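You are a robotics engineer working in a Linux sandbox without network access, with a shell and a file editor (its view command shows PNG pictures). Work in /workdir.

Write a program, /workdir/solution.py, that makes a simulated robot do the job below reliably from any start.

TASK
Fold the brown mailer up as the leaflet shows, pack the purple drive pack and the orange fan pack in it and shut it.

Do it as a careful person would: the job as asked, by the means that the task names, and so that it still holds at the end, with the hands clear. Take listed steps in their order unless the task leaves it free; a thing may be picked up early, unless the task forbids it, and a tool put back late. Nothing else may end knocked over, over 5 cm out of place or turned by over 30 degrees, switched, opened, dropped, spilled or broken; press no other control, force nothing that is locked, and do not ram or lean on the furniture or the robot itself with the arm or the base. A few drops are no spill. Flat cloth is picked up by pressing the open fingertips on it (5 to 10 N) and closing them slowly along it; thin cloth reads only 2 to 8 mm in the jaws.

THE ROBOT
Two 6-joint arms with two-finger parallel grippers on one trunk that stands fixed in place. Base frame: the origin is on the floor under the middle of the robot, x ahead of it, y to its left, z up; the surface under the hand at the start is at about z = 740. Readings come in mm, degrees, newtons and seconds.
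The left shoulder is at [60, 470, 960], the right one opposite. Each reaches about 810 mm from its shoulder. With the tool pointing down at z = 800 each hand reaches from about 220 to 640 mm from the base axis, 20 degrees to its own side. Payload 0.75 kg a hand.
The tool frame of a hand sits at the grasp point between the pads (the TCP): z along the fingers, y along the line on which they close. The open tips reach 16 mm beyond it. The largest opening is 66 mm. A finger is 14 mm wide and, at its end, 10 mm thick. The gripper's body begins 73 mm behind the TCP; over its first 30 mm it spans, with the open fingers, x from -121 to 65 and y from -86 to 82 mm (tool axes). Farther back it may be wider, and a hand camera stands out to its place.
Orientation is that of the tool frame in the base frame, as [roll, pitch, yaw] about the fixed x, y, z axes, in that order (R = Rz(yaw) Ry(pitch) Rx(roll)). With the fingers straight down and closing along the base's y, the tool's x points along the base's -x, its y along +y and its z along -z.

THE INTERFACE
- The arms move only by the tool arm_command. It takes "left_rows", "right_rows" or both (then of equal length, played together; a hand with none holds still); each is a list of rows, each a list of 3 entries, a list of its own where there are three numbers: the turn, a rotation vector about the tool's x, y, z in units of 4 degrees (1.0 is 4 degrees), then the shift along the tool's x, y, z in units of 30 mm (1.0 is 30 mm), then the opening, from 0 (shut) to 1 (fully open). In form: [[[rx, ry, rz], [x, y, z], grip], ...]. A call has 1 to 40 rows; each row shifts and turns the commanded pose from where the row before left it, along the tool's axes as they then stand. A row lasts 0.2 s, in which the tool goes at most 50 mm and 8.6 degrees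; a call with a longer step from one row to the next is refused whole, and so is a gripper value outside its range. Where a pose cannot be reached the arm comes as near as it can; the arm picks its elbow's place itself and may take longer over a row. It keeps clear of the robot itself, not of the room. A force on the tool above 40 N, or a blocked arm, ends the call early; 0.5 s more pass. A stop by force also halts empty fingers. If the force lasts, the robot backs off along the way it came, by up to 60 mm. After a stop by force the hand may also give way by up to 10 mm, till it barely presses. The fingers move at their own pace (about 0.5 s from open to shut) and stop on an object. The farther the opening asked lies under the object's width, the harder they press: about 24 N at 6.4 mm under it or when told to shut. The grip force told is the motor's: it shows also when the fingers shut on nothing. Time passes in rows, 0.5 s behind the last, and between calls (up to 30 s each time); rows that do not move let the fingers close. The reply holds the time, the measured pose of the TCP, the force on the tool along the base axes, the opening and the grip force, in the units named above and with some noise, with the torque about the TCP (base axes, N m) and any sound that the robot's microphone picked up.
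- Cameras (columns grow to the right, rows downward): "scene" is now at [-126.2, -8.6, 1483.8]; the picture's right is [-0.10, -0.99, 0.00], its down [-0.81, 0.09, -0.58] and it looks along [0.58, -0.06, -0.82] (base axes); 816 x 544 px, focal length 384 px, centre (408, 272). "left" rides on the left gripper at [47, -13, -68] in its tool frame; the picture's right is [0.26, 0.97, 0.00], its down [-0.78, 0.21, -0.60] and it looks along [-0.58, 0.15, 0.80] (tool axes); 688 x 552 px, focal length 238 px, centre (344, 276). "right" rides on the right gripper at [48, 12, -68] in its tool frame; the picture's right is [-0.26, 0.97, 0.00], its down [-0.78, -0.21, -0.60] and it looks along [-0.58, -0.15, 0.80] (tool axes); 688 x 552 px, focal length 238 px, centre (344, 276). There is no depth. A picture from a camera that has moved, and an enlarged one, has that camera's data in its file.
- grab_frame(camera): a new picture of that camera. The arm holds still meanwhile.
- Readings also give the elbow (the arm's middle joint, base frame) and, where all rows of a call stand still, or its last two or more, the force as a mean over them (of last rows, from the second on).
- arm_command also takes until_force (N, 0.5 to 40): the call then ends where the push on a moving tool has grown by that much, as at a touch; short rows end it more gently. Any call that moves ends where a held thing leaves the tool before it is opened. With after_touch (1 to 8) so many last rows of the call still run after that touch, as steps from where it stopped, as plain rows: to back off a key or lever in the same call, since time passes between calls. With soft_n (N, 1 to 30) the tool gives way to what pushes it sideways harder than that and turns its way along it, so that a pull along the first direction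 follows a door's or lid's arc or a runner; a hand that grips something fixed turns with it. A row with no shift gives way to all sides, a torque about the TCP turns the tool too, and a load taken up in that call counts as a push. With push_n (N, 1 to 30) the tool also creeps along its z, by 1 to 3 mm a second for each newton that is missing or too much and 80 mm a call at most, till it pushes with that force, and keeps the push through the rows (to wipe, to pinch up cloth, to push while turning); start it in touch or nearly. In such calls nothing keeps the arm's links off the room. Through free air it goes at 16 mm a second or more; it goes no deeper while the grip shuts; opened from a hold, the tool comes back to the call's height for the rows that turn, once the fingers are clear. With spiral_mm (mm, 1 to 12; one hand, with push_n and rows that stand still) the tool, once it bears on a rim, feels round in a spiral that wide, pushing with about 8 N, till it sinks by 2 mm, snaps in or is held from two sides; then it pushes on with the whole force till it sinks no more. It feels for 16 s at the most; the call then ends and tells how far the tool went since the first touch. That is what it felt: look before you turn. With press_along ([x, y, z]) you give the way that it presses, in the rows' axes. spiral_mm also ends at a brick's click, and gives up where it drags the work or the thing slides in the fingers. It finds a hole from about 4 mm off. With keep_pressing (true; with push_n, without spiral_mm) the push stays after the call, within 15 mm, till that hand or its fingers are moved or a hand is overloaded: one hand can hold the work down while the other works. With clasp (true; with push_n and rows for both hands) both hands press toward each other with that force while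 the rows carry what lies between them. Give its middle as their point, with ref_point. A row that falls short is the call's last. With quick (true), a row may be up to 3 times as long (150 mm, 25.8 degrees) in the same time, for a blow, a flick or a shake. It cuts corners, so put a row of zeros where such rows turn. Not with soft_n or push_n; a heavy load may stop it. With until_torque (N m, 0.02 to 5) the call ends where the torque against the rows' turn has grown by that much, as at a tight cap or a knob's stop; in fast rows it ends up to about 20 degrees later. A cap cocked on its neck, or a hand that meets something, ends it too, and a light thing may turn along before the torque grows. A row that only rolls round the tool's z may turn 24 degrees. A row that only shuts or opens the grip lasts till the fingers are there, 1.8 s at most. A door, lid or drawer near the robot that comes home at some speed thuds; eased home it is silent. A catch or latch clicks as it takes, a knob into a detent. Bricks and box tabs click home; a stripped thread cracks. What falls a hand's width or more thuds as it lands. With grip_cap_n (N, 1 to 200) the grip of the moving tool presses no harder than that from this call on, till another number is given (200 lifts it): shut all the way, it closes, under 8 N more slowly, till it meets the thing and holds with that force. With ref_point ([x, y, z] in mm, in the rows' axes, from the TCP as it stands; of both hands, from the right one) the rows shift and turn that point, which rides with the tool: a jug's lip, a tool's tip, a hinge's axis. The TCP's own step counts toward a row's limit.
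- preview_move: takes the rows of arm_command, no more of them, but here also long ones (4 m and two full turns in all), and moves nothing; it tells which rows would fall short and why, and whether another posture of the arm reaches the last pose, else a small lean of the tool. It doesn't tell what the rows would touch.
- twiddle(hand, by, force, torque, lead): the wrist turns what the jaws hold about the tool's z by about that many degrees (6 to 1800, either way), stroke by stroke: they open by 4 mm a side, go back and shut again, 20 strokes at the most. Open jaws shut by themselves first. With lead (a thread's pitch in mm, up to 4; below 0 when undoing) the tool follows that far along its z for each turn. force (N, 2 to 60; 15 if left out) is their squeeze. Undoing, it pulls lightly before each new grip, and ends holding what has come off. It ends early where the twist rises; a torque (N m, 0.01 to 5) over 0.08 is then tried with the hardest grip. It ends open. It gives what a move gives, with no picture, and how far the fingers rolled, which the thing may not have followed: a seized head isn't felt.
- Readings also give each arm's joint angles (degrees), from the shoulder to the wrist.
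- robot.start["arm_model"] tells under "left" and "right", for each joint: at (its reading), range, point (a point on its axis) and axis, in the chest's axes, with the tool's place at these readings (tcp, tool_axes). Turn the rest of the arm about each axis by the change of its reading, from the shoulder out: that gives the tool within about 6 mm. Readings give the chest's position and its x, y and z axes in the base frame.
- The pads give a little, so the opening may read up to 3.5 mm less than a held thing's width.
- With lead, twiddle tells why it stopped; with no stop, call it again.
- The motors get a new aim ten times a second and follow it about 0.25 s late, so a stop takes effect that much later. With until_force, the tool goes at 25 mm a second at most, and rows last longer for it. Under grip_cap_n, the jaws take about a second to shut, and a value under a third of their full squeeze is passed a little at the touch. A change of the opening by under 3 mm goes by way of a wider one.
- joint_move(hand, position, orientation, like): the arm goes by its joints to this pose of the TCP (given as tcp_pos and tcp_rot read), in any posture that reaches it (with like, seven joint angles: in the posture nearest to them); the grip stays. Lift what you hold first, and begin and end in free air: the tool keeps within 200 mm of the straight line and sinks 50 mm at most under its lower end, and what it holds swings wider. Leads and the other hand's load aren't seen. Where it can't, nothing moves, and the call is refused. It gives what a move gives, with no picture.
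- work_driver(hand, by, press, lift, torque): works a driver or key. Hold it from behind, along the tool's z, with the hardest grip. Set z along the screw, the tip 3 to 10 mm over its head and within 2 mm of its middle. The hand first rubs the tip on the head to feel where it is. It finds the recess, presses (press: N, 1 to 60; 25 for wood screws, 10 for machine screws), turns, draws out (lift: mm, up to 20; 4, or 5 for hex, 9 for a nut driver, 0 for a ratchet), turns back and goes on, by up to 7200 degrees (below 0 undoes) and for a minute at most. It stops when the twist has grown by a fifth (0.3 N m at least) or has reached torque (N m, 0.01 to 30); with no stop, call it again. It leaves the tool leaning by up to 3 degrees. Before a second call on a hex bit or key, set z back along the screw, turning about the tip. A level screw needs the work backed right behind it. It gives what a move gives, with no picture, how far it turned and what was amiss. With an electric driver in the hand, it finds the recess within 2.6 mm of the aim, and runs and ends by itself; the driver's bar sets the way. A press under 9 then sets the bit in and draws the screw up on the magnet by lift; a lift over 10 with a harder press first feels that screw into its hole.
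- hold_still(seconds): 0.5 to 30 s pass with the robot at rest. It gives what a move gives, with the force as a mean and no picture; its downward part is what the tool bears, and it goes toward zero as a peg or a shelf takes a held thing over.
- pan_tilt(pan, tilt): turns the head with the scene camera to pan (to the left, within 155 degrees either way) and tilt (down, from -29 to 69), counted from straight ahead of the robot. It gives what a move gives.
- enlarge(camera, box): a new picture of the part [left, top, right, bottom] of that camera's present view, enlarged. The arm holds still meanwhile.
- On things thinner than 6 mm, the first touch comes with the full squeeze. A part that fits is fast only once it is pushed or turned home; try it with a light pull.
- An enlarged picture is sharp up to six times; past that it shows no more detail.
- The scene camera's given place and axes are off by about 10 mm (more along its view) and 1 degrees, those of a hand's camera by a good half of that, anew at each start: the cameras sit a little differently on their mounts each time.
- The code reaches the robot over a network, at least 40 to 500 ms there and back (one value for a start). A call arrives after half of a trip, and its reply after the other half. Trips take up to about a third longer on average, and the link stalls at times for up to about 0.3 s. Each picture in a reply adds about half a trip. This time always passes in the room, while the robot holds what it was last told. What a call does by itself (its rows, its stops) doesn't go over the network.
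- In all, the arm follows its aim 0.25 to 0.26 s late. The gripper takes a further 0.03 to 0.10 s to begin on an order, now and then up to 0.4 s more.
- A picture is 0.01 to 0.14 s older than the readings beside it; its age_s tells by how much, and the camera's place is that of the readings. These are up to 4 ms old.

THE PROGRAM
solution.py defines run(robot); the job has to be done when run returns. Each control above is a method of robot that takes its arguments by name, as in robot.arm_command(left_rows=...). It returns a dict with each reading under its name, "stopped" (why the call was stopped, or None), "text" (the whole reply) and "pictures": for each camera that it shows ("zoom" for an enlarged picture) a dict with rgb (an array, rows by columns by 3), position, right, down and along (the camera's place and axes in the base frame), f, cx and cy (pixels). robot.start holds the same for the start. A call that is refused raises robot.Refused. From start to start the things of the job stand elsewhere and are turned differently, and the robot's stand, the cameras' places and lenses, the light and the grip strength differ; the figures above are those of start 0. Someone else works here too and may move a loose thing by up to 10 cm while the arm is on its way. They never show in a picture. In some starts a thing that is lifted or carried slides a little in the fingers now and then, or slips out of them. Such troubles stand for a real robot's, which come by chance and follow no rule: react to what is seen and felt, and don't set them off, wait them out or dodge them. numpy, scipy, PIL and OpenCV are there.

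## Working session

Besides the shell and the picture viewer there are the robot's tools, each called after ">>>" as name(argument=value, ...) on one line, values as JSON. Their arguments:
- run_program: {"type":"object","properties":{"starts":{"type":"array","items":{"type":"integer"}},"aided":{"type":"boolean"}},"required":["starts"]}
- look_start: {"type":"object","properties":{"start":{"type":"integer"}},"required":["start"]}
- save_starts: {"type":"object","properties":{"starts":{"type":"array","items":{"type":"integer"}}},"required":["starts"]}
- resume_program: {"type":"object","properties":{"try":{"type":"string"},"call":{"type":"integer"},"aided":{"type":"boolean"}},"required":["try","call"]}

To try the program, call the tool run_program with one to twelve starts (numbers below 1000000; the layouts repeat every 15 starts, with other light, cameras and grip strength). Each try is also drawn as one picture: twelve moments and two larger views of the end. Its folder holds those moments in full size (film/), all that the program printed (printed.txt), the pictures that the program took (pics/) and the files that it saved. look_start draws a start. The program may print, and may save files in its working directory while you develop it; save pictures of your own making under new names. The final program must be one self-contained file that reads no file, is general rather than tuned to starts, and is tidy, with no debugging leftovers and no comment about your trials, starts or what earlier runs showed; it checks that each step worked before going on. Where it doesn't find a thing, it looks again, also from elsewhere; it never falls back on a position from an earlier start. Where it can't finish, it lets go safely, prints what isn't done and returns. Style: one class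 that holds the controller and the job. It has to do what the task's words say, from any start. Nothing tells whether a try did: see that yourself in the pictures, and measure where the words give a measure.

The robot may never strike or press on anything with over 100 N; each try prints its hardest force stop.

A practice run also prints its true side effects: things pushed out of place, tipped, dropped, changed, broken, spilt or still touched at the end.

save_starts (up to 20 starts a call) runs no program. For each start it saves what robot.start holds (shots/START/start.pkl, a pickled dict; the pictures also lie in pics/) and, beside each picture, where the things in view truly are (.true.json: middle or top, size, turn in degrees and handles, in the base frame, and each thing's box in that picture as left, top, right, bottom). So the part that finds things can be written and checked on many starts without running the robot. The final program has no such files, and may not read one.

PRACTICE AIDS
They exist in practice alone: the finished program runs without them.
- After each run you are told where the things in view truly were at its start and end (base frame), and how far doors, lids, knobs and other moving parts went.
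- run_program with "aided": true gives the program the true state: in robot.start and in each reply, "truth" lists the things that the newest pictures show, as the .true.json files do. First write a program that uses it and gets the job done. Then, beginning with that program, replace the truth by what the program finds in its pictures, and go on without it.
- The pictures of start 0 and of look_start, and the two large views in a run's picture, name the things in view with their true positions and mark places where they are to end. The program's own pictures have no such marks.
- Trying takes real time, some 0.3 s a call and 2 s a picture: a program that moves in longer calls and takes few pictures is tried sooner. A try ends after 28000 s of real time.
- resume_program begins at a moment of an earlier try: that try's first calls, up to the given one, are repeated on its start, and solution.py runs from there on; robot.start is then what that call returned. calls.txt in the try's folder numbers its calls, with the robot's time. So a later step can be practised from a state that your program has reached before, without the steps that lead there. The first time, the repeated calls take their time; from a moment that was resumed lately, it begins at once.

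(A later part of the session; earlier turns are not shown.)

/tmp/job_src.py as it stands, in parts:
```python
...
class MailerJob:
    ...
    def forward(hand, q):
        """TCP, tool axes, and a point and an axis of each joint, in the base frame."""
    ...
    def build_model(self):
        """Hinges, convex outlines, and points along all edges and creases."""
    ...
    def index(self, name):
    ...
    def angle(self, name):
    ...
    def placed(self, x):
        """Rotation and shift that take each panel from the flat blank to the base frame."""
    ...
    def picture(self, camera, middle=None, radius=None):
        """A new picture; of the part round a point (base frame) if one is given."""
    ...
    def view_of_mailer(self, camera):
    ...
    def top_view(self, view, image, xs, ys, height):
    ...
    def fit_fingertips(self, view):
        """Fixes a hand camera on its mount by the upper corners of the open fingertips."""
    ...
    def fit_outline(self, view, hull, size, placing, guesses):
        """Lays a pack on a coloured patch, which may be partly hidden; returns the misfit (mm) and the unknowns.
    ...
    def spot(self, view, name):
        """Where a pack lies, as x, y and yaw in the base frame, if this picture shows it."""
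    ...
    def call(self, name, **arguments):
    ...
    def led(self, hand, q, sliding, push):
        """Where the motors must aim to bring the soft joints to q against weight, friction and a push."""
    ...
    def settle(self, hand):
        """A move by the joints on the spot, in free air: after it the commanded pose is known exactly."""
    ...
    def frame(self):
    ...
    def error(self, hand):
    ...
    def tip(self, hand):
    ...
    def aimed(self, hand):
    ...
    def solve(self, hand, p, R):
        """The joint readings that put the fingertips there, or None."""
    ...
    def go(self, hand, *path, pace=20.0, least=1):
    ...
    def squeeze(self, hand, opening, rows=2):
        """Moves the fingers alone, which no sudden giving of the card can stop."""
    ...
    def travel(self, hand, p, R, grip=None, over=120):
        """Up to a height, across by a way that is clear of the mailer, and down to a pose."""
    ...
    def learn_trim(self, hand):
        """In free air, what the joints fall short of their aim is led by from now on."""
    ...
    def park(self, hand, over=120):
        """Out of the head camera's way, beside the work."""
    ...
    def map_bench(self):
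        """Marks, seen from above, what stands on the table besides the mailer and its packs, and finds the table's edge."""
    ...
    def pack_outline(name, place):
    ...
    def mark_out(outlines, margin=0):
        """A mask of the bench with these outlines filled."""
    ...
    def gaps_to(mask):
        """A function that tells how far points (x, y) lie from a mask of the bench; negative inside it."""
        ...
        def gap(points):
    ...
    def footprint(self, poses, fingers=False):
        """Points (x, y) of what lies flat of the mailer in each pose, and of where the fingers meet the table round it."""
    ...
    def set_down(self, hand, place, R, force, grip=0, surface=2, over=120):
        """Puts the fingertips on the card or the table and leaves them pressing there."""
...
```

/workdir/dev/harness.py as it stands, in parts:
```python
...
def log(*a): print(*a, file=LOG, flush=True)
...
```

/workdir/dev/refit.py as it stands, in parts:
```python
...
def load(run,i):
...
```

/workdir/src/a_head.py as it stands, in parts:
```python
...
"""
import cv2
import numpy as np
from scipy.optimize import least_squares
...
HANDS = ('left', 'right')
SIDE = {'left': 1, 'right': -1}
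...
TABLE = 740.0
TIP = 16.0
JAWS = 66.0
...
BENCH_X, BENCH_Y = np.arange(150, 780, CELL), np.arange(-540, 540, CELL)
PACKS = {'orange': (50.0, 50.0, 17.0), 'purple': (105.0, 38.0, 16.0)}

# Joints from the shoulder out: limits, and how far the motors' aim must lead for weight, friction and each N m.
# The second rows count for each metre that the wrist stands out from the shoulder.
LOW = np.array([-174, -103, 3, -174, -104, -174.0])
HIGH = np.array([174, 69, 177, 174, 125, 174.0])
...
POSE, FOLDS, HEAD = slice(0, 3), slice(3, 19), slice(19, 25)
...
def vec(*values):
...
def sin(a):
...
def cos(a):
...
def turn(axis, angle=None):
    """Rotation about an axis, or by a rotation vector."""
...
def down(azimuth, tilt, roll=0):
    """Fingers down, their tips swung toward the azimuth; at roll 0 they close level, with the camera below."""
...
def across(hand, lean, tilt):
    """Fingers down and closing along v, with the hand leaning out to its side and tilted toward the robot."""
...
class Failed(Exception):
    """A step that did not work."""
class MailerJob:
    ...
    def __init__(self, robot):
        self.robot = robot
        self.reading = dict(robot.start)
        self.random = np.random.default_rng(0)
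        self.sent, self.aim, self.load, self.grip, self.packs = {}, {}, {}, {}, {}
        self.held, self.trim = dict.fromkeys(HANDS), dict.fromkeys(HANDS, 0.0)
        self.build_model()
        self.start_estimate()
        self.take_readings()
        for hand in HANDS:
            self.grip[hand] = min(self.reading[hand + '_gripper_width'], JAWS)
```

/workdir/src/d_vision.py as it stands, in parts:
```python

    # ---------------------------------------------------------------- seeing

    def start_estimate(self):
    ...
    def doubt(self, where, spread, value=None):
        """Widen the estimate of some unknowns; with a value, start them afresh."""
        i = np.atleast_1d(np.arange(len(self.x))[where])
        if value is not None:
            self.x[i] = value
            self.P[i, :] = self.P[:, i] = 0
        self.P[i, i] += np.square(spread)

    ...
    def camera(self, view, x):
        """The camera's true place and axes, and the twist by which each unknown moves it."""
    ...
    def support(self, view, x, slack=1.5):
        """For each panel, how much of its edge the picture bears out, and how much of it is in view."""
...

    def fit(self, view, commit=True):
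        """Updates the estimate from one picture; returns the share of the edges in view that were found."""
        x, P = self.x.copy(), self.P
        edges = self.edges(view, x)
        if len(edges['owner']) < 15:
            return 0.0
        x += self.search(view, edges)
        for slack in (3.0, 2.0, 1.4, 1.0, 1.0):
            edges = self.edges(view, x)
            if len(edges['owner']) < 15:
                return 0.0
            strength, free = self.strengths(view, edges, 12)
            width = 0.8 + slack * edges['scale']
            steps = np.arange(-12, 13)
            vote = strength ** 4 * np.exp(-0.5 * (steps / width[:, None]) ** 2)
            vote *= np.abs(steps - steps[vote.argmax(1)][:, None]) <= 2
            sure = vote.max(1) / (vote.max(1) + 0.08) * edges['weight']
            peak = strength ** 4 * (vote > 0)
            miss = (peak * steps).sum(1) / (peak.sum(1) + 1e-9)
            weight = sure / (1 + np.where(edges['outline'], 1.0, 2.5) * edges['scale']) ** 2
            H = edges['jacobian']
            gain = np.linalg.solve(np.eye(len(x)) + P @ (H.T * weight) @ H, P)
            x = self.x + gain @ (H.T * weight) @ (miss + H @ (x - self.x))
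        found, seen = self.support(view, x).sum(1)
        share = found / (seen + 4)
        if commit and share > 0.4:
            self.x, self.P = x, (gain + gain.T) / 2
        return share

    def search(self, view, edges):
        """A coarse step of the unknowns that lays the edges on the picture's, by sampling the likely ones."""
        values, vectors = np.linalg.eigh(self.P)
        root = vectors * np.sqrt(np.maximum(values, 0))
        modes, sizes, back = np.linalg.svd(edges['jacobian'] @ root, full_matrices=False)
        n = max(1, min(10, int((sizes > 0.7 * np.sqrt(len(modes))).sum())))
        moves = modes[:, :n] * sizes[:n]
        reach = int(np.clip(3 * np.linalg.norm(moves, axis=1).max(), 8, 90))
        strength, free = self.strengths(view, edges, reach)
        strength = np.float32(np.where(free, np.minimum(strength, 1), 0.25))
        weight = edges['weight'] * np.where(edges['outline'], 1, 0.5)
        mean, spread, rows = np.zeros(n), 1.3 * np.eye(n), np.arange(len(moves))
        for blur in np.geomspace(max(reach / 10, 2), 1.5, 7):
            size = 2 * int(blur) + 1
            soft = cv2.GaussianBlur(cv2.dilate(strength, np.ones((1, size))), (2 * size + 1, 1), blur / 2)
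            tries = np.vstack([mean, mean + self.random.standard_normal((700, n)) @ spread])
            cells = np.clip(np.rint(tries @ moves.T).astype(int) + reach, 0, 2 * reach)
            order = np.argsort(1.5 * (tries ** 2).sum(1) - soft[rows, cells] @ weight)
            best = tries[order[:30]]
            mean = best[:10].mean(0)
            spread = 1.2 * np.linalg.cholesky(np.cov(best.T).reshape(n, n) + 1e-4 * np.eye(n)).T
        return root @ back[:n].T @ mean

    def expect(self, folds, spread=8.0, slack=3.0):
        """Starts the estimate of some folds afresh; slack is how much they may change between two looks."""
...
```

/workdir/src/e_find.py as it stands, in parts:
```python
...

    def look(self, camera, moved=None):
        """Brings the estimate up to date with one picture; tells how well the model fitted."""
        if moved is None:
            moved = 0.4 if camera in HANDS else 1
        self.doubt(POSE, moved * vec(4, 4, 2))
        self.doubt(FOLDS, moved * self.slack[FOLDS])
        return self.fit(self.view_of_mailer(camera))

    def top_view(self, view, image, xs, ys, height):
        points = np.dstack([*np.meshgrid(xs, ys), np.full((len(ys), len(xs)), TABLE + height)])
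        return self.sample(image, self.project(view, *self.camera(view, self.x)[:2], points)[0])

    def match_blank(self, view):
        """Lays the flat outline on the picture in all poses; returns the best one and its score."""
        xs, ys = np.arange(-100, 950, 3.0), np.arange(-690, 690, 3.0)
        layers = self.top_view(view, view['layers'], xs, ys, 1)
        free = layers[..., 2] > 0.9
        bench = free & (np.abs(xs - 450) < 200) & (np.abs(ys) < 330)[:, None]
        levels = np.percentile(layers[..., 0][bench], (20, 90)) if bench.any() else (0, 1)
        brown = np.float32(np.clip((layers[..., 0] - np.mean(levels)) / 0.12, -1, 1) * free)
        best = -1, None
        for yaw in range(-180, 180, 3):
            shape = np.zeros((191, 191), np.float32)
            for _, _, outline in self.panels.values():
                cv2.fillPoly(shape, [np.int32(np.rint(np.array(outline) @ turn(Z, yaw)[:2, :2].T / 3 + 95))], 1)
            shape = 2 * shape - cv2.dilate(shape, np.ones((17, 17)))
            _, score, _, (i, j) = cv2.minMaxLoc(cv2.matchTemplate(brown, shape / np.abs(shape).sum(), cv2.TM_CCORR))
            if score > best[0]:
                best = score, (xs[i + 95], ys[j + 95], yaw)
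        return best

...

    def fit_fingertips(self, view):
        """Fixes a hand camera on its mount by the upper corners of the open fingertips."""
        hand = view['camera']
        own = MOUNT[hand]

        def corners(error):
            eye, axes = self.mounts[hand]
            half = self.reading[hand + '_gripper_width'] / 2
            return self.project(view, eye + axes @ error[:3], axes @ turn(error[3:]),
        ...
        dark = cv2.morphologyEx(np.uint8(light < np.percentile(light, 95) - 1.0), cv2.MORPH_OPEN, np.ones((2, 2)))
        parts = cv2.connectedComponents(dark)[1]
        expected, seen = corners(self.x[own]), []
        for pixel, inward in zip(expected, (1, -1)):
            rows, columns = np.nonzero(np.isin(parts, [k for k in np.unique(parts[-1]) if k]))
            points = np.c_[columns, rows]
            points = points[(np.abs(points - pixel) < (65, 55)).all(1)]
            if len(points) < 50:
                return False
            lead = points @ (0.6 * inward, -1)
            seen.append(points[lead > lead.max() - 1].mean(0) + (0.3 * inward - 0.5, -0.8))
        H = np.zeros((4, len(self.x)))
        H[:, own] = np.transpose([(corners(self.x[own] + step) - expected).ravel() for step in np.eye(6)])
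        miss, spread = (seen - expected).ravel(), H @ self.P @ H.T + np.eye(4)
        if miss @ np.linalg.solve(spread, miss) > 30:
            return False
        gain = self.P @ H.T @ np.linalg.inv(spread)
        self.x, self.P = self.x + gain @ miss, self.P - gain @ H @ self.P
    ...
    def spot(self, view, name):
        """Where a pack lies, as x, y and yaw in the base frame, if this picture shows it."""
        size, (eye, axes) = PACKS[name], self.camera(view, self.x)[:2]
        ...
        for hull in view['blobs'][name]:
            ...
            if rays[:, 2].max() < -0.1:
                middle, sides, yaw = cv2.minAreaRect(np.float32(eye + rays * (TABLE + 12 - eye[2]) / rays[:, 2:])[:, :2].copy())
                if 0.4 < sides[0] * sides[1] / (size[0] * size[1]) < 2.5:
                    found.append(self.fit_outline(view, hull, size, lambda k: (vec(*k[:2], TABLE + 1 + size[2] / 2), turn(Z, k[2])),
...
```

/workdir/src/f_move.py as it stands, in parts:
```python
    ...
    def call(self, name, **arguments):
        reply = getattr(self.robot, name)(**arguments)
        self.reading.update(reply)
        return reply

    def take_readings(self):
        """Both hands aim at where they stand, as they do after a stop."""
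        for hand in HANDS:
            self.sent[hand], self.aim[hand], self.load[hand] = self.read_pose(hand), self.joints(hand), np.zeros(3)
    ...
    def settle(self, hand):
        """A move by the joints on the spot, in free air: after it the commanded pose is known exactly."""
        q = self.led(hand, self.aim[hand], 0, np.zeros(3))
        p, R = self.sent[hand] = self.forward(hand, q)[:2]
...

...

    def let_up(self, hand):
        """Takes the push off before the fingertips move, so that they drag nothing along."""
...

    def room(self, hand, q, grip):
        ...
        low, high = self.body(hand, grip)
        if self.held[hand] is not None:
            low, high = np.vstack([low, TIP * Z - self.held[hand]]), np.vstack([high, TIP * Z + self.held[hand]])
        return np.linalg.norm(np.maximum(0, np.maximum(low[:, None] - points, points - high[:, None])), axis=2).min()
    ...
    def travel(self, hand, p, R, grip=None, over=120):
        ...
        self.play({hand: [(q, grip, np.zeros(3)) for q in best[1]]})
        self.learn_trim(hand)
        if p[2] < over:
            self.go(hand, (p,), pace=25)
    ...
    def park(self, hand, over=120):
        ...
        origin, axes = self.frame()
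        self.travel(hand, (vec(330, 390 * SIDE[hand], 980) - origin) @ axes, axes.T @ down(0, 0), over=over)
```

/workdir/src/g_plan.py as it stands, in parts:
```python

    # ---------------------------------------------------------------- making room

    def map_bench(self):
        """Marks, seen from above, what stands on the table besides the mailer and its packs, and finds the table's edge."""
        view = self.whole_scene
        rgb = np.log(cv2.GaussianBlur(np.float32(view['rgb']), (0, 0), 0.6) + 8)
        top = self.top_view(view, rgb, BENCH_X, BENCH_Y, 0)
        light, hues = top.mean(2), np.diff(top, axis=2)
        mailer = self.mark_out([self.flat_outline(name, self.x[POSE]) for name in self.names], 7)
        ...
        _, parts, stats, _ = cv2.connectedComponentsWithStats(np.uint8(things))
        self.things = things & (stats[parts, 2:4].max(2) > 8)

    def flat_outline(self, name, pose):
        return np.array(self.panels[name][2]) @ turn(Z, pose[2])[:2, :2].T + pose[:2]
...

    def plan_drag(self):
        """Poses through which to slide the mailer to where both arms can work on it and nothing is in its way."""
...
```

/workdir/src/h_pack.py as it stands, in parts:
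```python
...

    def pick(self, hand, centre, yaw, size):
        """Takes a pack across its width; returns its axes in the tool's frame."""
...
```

View /tmp/m.png

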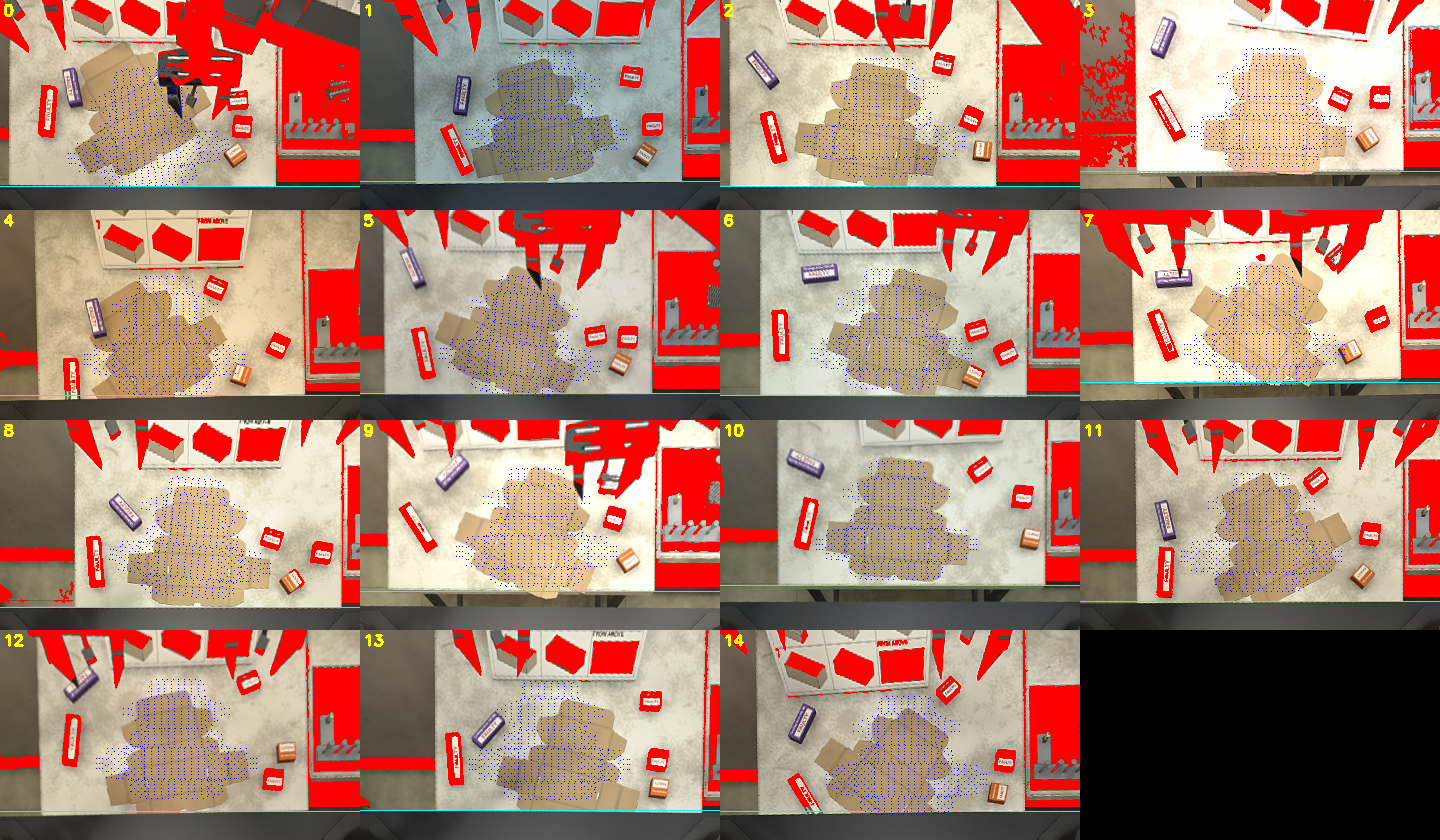

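```bash
cd /workdir && cp -r src /tmp/src_bak5 && python3 - <<'E'
def sub(p,a,b,n=1):
    s=open(p).read(); assert a in s,(p,a[:60]); open(p,'w').write(s.replace(a,b) if n==0 else s.replace(a,b,n))
def cut(p,a,b,new):
    s=open(p).read(); i=s.index(a); k=s.index(b,i) if b else len(s); open(p,'w').write(s[:i]+new+s[k:])
H,D,F,M,G,P,O,K,I=[f'src/{n}.py' for n in 'a_head d_vision e_find f_move g_job g_plan h_fold h_pack i_shut'.split()]
sub(H,"        self.build_model()\n","        self.holder, self.clicks = None, 0\n        self.build_model()\n")
sub(H,"\n\n# Joints from","\nSTOWED = {'orange': -55.0, 'purple': 28.5}\n\n# Joints from")
sub(D,'''def fit(self, view, commit=True):
        """Updates the estimate from one picture; returns the share of the edges in view that were found."""''','''def fit(self, view, least=0.5):
        """Updates the estimate from one picture if at least this share of the edges in view is found in it."""''')
sub(D,"            return 0.0\n","            return False\n",0)
cut(D,"        share = found / (seen + 4)\n","    def search",'''        if found < least * (seen + 4):
            return False
        self.x, self.P = x, (gain + gain.T) / 2
        return True

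''')
cut(F,"    def look(self","    def top_view",'''    def loosen(self, scale):
        """Allows for the mailer having shifted, and its folds having given, since the last look."""
        self.doubt(POSE, scale * vec(4, 4, 2))
        self.doubt(FOLDS, min(scale, 1.5) * self.slack[FOLDS])

    def look(self, hand):
        """Brings the estimate up to date with a hand's camera, before that hand touches the mailer."""
        view = self.view_of_mailer(hand)
        self.loosen(0.4)
        if not self.fit(view, 0.7):
            before = self.x[:2].copy()
            self.gauge()
            if np.linalg.norm(self.x[:2] - before) > 20:
                raise Failed('the mailer was not where it had been')
            self.fit(view, 0.55)

    def gauge(self, *folds):
        """Brings the estimate up to date with the head camera; the named folds may stand at any angle."""
        for scale in (1, 4, None):
            if scale is None:
                self.find_mailer(folds)
            view = self.view_of_mailer('scene')
            self.loosen(scale or 1)
            fitted = self.fit(view, 0.7)
            if any([self.scan(view, name) for name in folds]) or not fitted:
                fitted = self.fit(view, 0.6 if scale is None else 0.7)
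            if fitted:
                return
        raise Failed('the mailer does not look as it should')

    def scan(self, view, name):
        """Tries a fold at all angles, and starts it afresh where the picture bears it out clearly better."""
        def score(angle):
            x = self.x.copy()
            x[self.index(name)] = angle
            found, seen = self.support(view, x, 2.0).sum(1)
            return found - 0.5 * seen

        angles = np.arange(-40 if name == 'lid' else 0, 150, 4.0)
        scores = np.array([score(angle) for angle in angles])
        best = angles[scores.argmax()]
        better = scores.max() > score(self.angle(name)) + 2.5 and abs(best - self.angle(name)) > 4
        if better:
            self.expect({name: best}, 3)
        return better

''')
cut(F,"    def match_blank","    def fit_fingertips",'''    def match_outline(self, view, yaws):
        """Lays the mailer's outline on the picture in all places and these turns; returns the best score and pose."""
        xs, ys = np.arange(-100, 950, 3.0), np.arange(-690, 690, 3.0)
        layers = self.top_view(view, view['layers'], xs, ys, 1)
        free = layers[..., 2] > 0.9
        bench = free & (np.abs(xs - 450) < 200) & (np.abs(ys) < 330)[:, None]
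        table = np.percentile(layers[..., 0][bench], 25) if bench.any() else 0
        brown = np.float32(np.clip((layers[..., 0] - table - 0.17) / 0.12, -1, 1) * free)
        eye, x, best = self.camera(view, self.x)[0], self.x.copy(), (-1, None)
        for x[2] in yaws:
            shape = np.zeros((191, 191), np.float32)
            for R, t, (_, _, outline) in zip(*self.placed(x), self.panels.values()):
                rays = np.c_[outline, np.ones(len(outline))] @ R.T + t - eye
                shadow = (eye + rays * (TABLE + 1 - eye[2]) / rays[:, 2:])[:, :2]
                cv2.fillPoly(shape, [np.int32(np.rint((shadow - x[:2]) / 3 + 95))], 1)
            shape = 2 * shape - cv2.dilate(shape, np.ones((17, 17)))
            _, score, _, (i, j) = cv2.minMaxLoc(cv2.matchTemplate(brown, shape / np.abs(shape).sum(), cv2.TM_CCORR))
            if score > best[0]:
                best = score, (xs[i + 95], ys[j + 95], x[2])
        return best

    def find_mailer(self, folds=()):
        """Searches the whole bench for the mailer, with the head turned other ways if need be."""
        yaws = np.arange(-60, 61, 3) if self.x[FOLDS].any() else np.arange(-180, 180, 3)
        for head in (None, (0, 50), (15, 56), (-15, 56), (0, 54)):
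            if head:
                self.call('pan_tilt', pan=head[0], tilt=head[1])
                self.doubt(HEAD, (1, 1, 1, 0.2, 0.2, 0.2))
            self.whole_scene = self.picture('scene')
            score, pose = self.match_outline(self.whole_scene, yaws)
            if score > 0.35:
                self.doubt(POSE, (20, 20, 4), pose)
                self.doubt([self.index(name) for name in folds], 15)
                self.fit(self.whole_scene, 0.4)
                if self.fit(self.view_of_mailer('scene'), 0.5):
                    return
        raise Failed('the mailer was not found')

''')
sub(D,"i = np.atleast_1d(np.arange(len(self.x))[where])","i = np.arange(len(self.x))[where]")
open(F,'a').write('''
    def find_pack(self, name):
        """Looks for a pack with the head camera, and then from above with the hands' cameras."""
        self.whole_scene = self.picture('scene')
        rough = self.spot(self.whole_scene, name)
        for near in (rough, self.packs.get(name), self.x):
            place = None if near is None else self.spot(self.picture('scene', vec(*near[:2], TABLE), 130), name)
            if place is not None:
                return place
        if rough is not None:
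            return rough
        origin, axes = self.frame()
        for hand, s in SIDE.items():
            for x, y, azimuth, tilt in ((400, 260, -90, 0), (500, 200, -30, 30), (340, 60, -60, 0)):
                self.travel(hand, (vec(x, s * y, TABLE + 230) - origin) @ axes, axes.T @ down(s * azimuth, tilt), over=230)
                place = self.spot(self.picture(hand), name)
                if place is not None:
                    break
            self.park(hand, 230)
            if place is not None:
                return place
        raise Failed(f'the {name} pack was not found')
''')
sub(F,"if 0.4 < sides[0] * sides[1] / (size[0] * size[1]) < 2.5:","if 0.4 < sides[0] * sides[1] / (size[0] * size[1]) < 2.5 and 170 < middle[0] < 780 and abs(middle[1]) < 560:")
sub(M,'''        reply = getattr(self.robot, name)(**arguments)
        self.reading.update(reply)
''','''        try:
            reply = getattr(self.robot, name)(**arguments)
        except self.robot.Refused as refusal:
            raise Failed(f'{name} was refused ({refusal})') from refusal
        self.reading.update(reply)
        self.clicks += 'click' in reply['text']
''')
sub(M,'''        """A move by the joints on the spot, in free air: after it the commanded pose is known exactly."""
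        q = self.led(hand, self.aim[hand], 0, np.zeros(3))''','''        """A move by the joints on the spot: after it the commanded pose is known exactly."""
        q = self.led(hand, self.aim[hand], 0, self.load[hand])''')
sub(M,'''        if self.held[hand] is not None:
            low, high = np.vstack([low, TIP * Z - self.held[hand]]), np.vstack([high, TIP * Z + self.held[hand]])''','''        if self.held[hand]:
            half = vec(*PACKS[self.held[hand]]) * (0.5, 0.5, 1)
            low, high = np.vstack([low, TIP * Z - half]), np.vstack([high, TIP * Z + half])''')
sub(M,'''        self.learn_trim(hand)
        if p[2] < over:''','''        if np.linalg.norm(self.tip(hand) - self.aimed(hand)[0]) > 8:
            self.settle(hand)
        self.learn_trim(hand)
        if p[2] < over:''')
sub(M,'''    def let_up(self''','''    def pinch(self, hand):
        self.go(hand, (None, None, 0), least=4)
        if self.reading[hand + '_gripper_width'] < 0.4:
            raise Failed(f'the {hand} fingers missed the card')

    def let_up(self''')
sub(M,'''        self.travel(hand, (vec(330, 390 * SIDE[hand], 980) - origin) @ axes, axes.T @ down(0, 0), over=over)
''','''        place = (vec(330, 390 * SIDE[hand], 980) - origin) @ axes
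        if np.linalg.norm(self.aimed(hand)[0] - place) > 20:
            self.travel(hand, place, axes.T @ down(0, 0), over=over)

    def let_go(self):
        """From wherever a step has ended: frees the card, draws each hand back along its fingers and parks it."""
        hands = sorted(HANDS, key=lambda hand: hand == self.holder)
        self.holder = None
        for hand in hands:
            with suppress(Failed):
                if self.load[hand].any():
                    self.go(hand, (None, None, None, 0 * Z), least=3)
                width = self.reading[hand + '_gripper_width']
                if width > 0.4 and not self.held[hand]:
                    self.go(hand, (None, None, min(width + 40, JAWS)), least=4)
                p, R = self.aimed(hand)
                if p[2] < 220:
                    self.go(hand, (p - 20 * R[:, 2] + 5 * Z,), pace=5)
                    self.go(hand, (p - 100 * R[:, 2] + 5 * Z,), pace=12)
        for hand in hands:
            with suppress(Failed):
                self.settle(hand)
                self.park(hand)
''')
sub(H,"import cv2\n","from contextlib import suppress\n\nimport cv2\n")
cut(G,"\n    # ------",None,'''
    # ---------------------------------------------------------------- getting ready

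    def calibrate(self, hand):
        """Learns the errors of an arm and its camera by looking at the blank from several sides."""
        s, (origin, axes) = SIDE[hand], self.frame()
        fixed, matched = False, 0
        for place, azimuth, tilt, roll in (((10, 80, 110), -30, 10, 0), ((50, 80, 90), -90, 30, 0), ((20, 70, 90), -60, 20, 120),
                                           ((90, 80, 80), -20, 35, 0), ((0, 140, 70), -60, 0, 0)):
            place = (vec(*place) * (1, s, 1) + (0, origin[1] * -0.3, 0)) @ axes
            self.travel(hand, place, axes.T @ down(s * azimuth, tilt, s * roll), JAWS, over=70)
            view = self.view_of_mailer(hand)
            fixed = fixed or self.fit_fingertips(view)
            matched += self.fit(view, 0.55)
        self.park(hand)
        return fixed and matched >= 3

    def survey(self):
        """Finds the blank, calibrates both arms on it while it lies still, and maps the bench."""
        for hand in HANDS:
            self.park(hand)
            self.settle(hand)
        self.find_mailer()
        for hand in HANDS:
            for _ in range(4):
                before = self.x.copy(), self.P.copy()
                try:
                    matched = self.calibrate(hand)
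                except Failed:
                    matched = False
                    self.let_go()
                found, seen = self.support(self.view_of_mailer('scene'), self.x).sum(1)
                if matched and found > 0.7 * seen:
                    break
                self.x, self.P = before
                self.find_mailer()
            else:
                raise Failed(f'the {hand} camera could not be matched to the mailer')
        for name in PACKS:
            self.packs[name] = self.find_pack(name)
        self.map_bench()
''')
sub(P,"\n    # ---------------------------------------------------------------- making room\n","")
sub(P,'''        view = self.whole_scene
        rgb = np.log(cv2.GaussianBlur(np.float32(view['rgb']), (0, 0), 0.6) + 8)
        top = self.top_view(view, rgb, BENCH_X, BENCH_Y, 0)
        light, hues = top.mean(2), np.diff(top, axis=2)''','''        view = self.picture('scene', vec(420, 0, TABLE), 360)
        rgb = np.log(cv2.GaussianBlur(np.float32(view['rgb']), (0, 0), 0.6) + 8)
        light = self.top_view(view, cv2.erode(rgb.mean(2), np.ones((3, 3))), BENCH_X, BENCH_Y, 0)
        hues = np.diff(self.top_view(view, cv2.blur(rgb, (3, 3)), BENCH_X, BENCH_Y, 0), axis=2)''')
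sub(P,"        self.things = things & (stats[parts, 2:4].max(2) > 8)\n","""        self.things = things & (stats[parts, 2:4].max(2) > 8)
        self.beyond = (cv2.morphologyEx(np.uint8(~clear & ~mailer), cv2.MORPH_OPEN, np.ones((25, 25))) > 0) | (BENCH_X < self.edge)
""")
cut(P,"    def plan_drag",None,'''    def workable(self, pose):
        """Whether both arms reach every fold with the mailer in this pose."""
        return 336 < pose[0] < 414 and -64 < pose[1] < 104 and abs(pose[2]) < 7

    def plan_drag(self):
        """Poses through which to slide the mailer, from where it lies to where nothing is in the way of the work."""
        to_things, here = self.gaps_to(self.things), self.x[POSE].copy()
        to_packs = self.gaps_to(self.mark_out([self.pack_outline(*pack) for pack in self.packs.items()]))

        def crowding(gap, poses, margin, fingers=False):
            short = np.maximum(margin - gap(self.footprint(poses, fingers)), 0)
            return short.max(-1) + 0.01 * short.sum(-1)

        goals = np.vstack([np.mgrid[342:408:5, -55:96:5, -4:5:4].reshape(3, -1).T, here])
        x, y, yaw = goals.T
        cost = (crowding(to_things, goals, 16, True) + np.minimum(0.3 * crowding(to_packs, goals, 14, True), 2)
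                + 0.03 * np.abs(x - 378) + 0.1 * np.maximum(355 - x, 0) + 0.03 * np.abs(y - 10) + 0.3 * np.abs(yaw)
                + 0.3 * np.maximum(self.edge + 122 - x, 0) * (self.angle('front') < 20))
        cost[-1] += -4 if self.workable(here) else np.inf
        if cost.argmin() == len(goals) - 1:
            return here[None]
        goal = goals[cost.argmin()]
        bends = np.mgrid[-30:31:30, -60:61:20, -1:2].reshape(3, -1).T * (1, 1, (goal[2] - here[2]) / 2)
        shares = np.linspace(0, 1, 9)[:, None]
        paths = here + shares * (goal - here) + (1 - np.abs(2 * shares - 1)) * bends[:, None]
        return paths[(crowding(to_things, paths, 10).mean(1) + 0.02 * np.abs(bends).sum(1)).argmin()]

    def drag(self, path):
        """Slides the mailer through poses with two fingertips pressed on its floor."""
        hand = 'left' if path[0, 1] + path[-1, 1] > 0 else 'right'
        self.set_down(hand, (-3, 0), across(hand, 4, 10) if self.angle('back') > 45 else down(-90 * SIDE[hand], 4), 9, grip=56)
        (p, R), axes = self.aimed(hand), self.frame()[1]
        turns = [turn(Z, yaw - self.x[2]) for yaw in path[:, 2]]
        self.go(hand, *[(vec(*(pose[:2] - self.x[:2]), 0) @ axes + spin @ p, spin @ R) for pose, spin in zip(path[1:], turns[1:])], pace=4)
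        self.doubt(POSE, (8, 8, 4), path[-1])
        self.park(hand)

    def clear_way(self, name, path):
        """Sets a pack aside if it lies on the mailer, in its way or where the fingers will need room."""
        swept = np.vstack([*self.footprint(path), self.footprint(path[-1], True)])
        to_mailer = self.gaps_to(self.mark_out(swept[:, None], 5))
        room = np.mgrid[-1:1:7j, -1:1:5j].reshape(2, -1).T * PACKS[name][:2] / 2
        here = self.packs[name]
        if to_mailer(here[:2] + room @ turn(Z, here[2])[:2, :2].T).min() > 1:
            return
        others = [self.pack_outline(*pack) for pack in self.packs.items() if pack[0] != name]
        to_things, side = self.gaps_to(self.things | self.beyond | self.mark_out(others)), np.sign(here[1])
        places = np.mgrid[280:601:10, 120:451:10, -40:41:20].reshape(3, -1).T * (1, side, 1) + (0, 0, here[2])
        points = places[:, None, :2] + np.array([room @ turn(Z, yaw)[:2, :2].T for yaw in places[:, 2]])
        cost = (np.maximum(28 - to_things(points), 0).max(1) + np.maximum(22 - to_mailer(points), 0).max(1)
                + 0.03 * np.linalg.norm(places - here, axis=1) + 0.3 * np.maximum(np.hypot(places[:, 0] - 60, 470 - side * places[:, 1]) - 530, 0))
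        hand = self.pick(name)
        self.put_down(hand, places[cost.argmin()])
        self.park(hand)
        self.packs[name] = self.find_pack(name)

    def lay_out(self):
        """Makes room, and brings the mailer to where it can be worked on."""
        for _ in range(5):
            try:
                path = self.plan_drag()
                for name in PACKS:
                    self.clear_way(name, path)
                if len(path) == 1:
                    return
                self.drag(path)
            except Failed:
                self.let_go()
                self.put_back()
            self.gauge()
            self.packs = {name: self.find_pack(name) for name in PACKS}
        if not self.workable(self.x):
            raise Failed('the mailer could not be slid to where both arms reach it')
''')
cut(K,"    def pick",None,'''    def in_box(self, place):
        """A pack's corners in the mailer's frame."""
        origin, axes = self.frame()
        return (place - origin[:2]) @ axes[:2, :2]

    def grasp(self, hand, name, place):
        """The pose that takes a pack across its width, as upright as the arm's reach and the things round it allow."""
        size, (origin, axes), to_things = PACKS[name], self.frame(), self.gaps_to(self.things)
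        p = (vec(*place[:2], TABLE + 5) - origin) @ axes
        boxed = self.angle('back') > 45 and abs(p[0]) < 50 and abs(p[1]) < 95
        options = []
        for yaw in place[2] + np.arange(0, 360, 90 if size[0] == size[1] else 180):
            fingers = place[:2] + np.outer((-1, 1), turn(Z, yaw)[:2, 1]) * (size[1] / 2 + 12)
            crowding = 60 * abs(cos(yaw - self.x[2])) if boxed else 2 * max(14 - to_things(fingers).min(), 0)
            for pitch in range(-24, 25, 4):
                for roll in range(-6, 7, 3):
                    R = turn(V, -8 * boxed) @ turn(Z, yaw - self.x[2]) @ turn(U, roll) @ down(0, pitch)
                    q = self.solve(hand, p, R)
                    if q is not None and min((q - LOW).min(), (HIGH - q).min()) > 3 and q[2] > 20:
                        options.append((crowding + abs(pitch) + 3 * abs(roll) + abs(q[5]) / 60 + abs(q[5] - self.aim[hand][5]) / 60, R))
        if not options:
            raise Failed(f'the {name} pack is out of reach')
        R = min(options, key=lambda option: option[0])[1]
        p[2] = 3 + 2 * boxed + 7 * abs(R[2, 0]) + (size[1] / 2 + 10) * abs(R[2, 1])
        return p, R, boxed

    def pick(self, name):
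        """Takes a pack up, after a last look at it from close by; returns the hand that has it."""
        size, place = PACKS[name], self.packs[name]
        hand = 'left' if place[1] > 0 else 'right'
        for _ in range(3):
            p, R, boxed = self.grasp(hand, name, place)
            self.travel(hand, p - (95 if boxed else 55) * R[:, 2], R, size[1] + (8 if boxed else 14), over=110)
            before, place = place, self.spot(self.picture(hand), name)
            if place is None:
                raise Failed(f'the {name} pack was not where it had been')
            self.packs[name] = place
            if np.linalg.norm(place[:2] - before[:2]) < 12:
                break
        p, R, _ = self.grasp(hand, name, place)
        self.go(hand, (p - 30 * R[:, 2], R), (p,), pace=8)
        self.squeeze(hand, 0, 4)
        self.held[hand], self.hold = name, vec(0, TIP + (p[2] - 1 - size[2] / 2) / abs(R[2, 2]), np.degrees(np.arcsin(R[2, 0])))
        self.check_hold(hand)
        self.go(hand, (p - 30 * R[:, 2],), (p - 90 * R[:, 2],), pace=8)
        self.check_hold(hand)
        return hand

    def check_hold(self, hand):
        name = self.held[hand]
        if not -5 < self.reading[hand + '_gripper_width'] - PACKS[name][1] < 3:
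            self.held[hand] = None
            raise Failed(f'the {name} pack is not in the fingers')

    def see_hold(self, hand):
        """Measures how the pack sits in the fingers: its shifts along the tool's x and z, and its pitch."""
        self.check_hold(hand)
        name, view = self.held[hand], self.picture(hand)
        p, R = self.forward(hand, view['joints'] + self.error(hand))[:2]
        for hull in view['blobs'][name][:1]:
            misfit, hold = self.fit_outline(view, hull, PACKS[name], lambda k: (p + R @ vec(k[0], 0, k[1]), R @ turn(V, k[2])), [self.hold])
            if misfit < 2:
                self.hold = hold

    def setting(self, hand, middle, yaws, tilt=0):
        """The pose that sets the held pack's middle there, at whichever turn suits the arm."""
        poses = []
        for yaw in yaws:
            R = turn(V, -tilt) @ down(yaw, 0) @ turn(V, -self.hold[2])
            p = middle - R @ vec(self.hold[0], 0, self.hold[1] - TIP)
            p[2] = max(p[2], 4 + 7 * abs(R[2, 0]) + 33 * abs(R[2, 1]))
            q = self.solve(hand, p, R)
            if q is not None:
                poses.append((-min((q - LOW).min(), (HIGH - q).min(), 20) + abs(q[5]) / 30, p, R))
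        if not poses:
            raise Failed(f'the {hand} hand cannot set the pack down')
        return min(poses, key=lambda pose: pose[0])[1:]

    def release(self, hand, p, R, opening):
        self.go(hand, (p - 45 * R[:, 2], R), (p + 8 * Z,), pace=10)
        self.go(hand, (p, None, None, -2 * Z), pace=3)
        self.squeeze(hand, PACKS[self.held[hand]][1] + opening)
        self.held[hand] = None
        self.go(hand, (p - 45 * R[:, 2], None, None, 0 * Z), (p - 100 * R[:, 2],), pace=10)

    def put_down(self, hand, place):
        """Sets the held pack on the table."""
        origin, axes = self.frame()
        middle = (vec(*place[:2], TABLE + PACKS[self.held[hand]][2] / 2) - origin) @ axes
        p, R = self.setting(hand, middle, place[2] - self.x[2] + vec(0, 180))
        self.travel(hand, p - 60 * R[:, 2], R, over=100)
        self.release(hand, p, R, 12)

    def put_back(self):
        for hand in HANDS:
            if self.held[hand]:
                with suppress(Failed):
                    self.put_down(hand, self.packs[self.held[hand]])
                    self.park(hand)

    def stow(self, hand):
        """Sets the held pack on the mailer's floor, with the hand tilted away from the lid."""
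        name = self.held[hand]
        middle = vec(5, STOWED[name], 2 + PACKS[name][2] / 2 + PACKS[name][1] / 2 * sin(8))
        p, R = self.setting(hand, middle, (90, -90), 8)
        self.travel(hand, p - 105 * R[:, 2], R, over=115)
        self.look(hand)
        self.see_hold(hand)
        self.release(hand, *self.setting(hand, middle, [90 * np.sign(-R[1, 0])], 8), 6)

    def stowed(self, name):
        """Whether a pack lies on the floor, clear of where the wings, the tuck and the other pack come down."""
        u, v = self.in_box(self.pack_outline(name, self.packs[name])).T
        return u.min() > -44 and u.max() < 51 and np.abs(v).max() < 84.5 and abs(v.mean() - STOWED[name]) < 4.5

    def pack(self, name):
        for _ in range(6):
            try:
                hand = next((hand for hand in HANDS if self.held[hand]), None)
                if hand is None:
                    self.packs[name] = self.find_pack(name)
                    if self.stowed(name):
                        return
                    hand = self.pick(name)
                self.stow(hand)
                self.park(hand)
            except Failed:
                self.let_go()
            self.gauge()
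        raise Failed(f'the {name} pack does not lie in its place in the mailer')
''')
E
```

```text
(no output)
```

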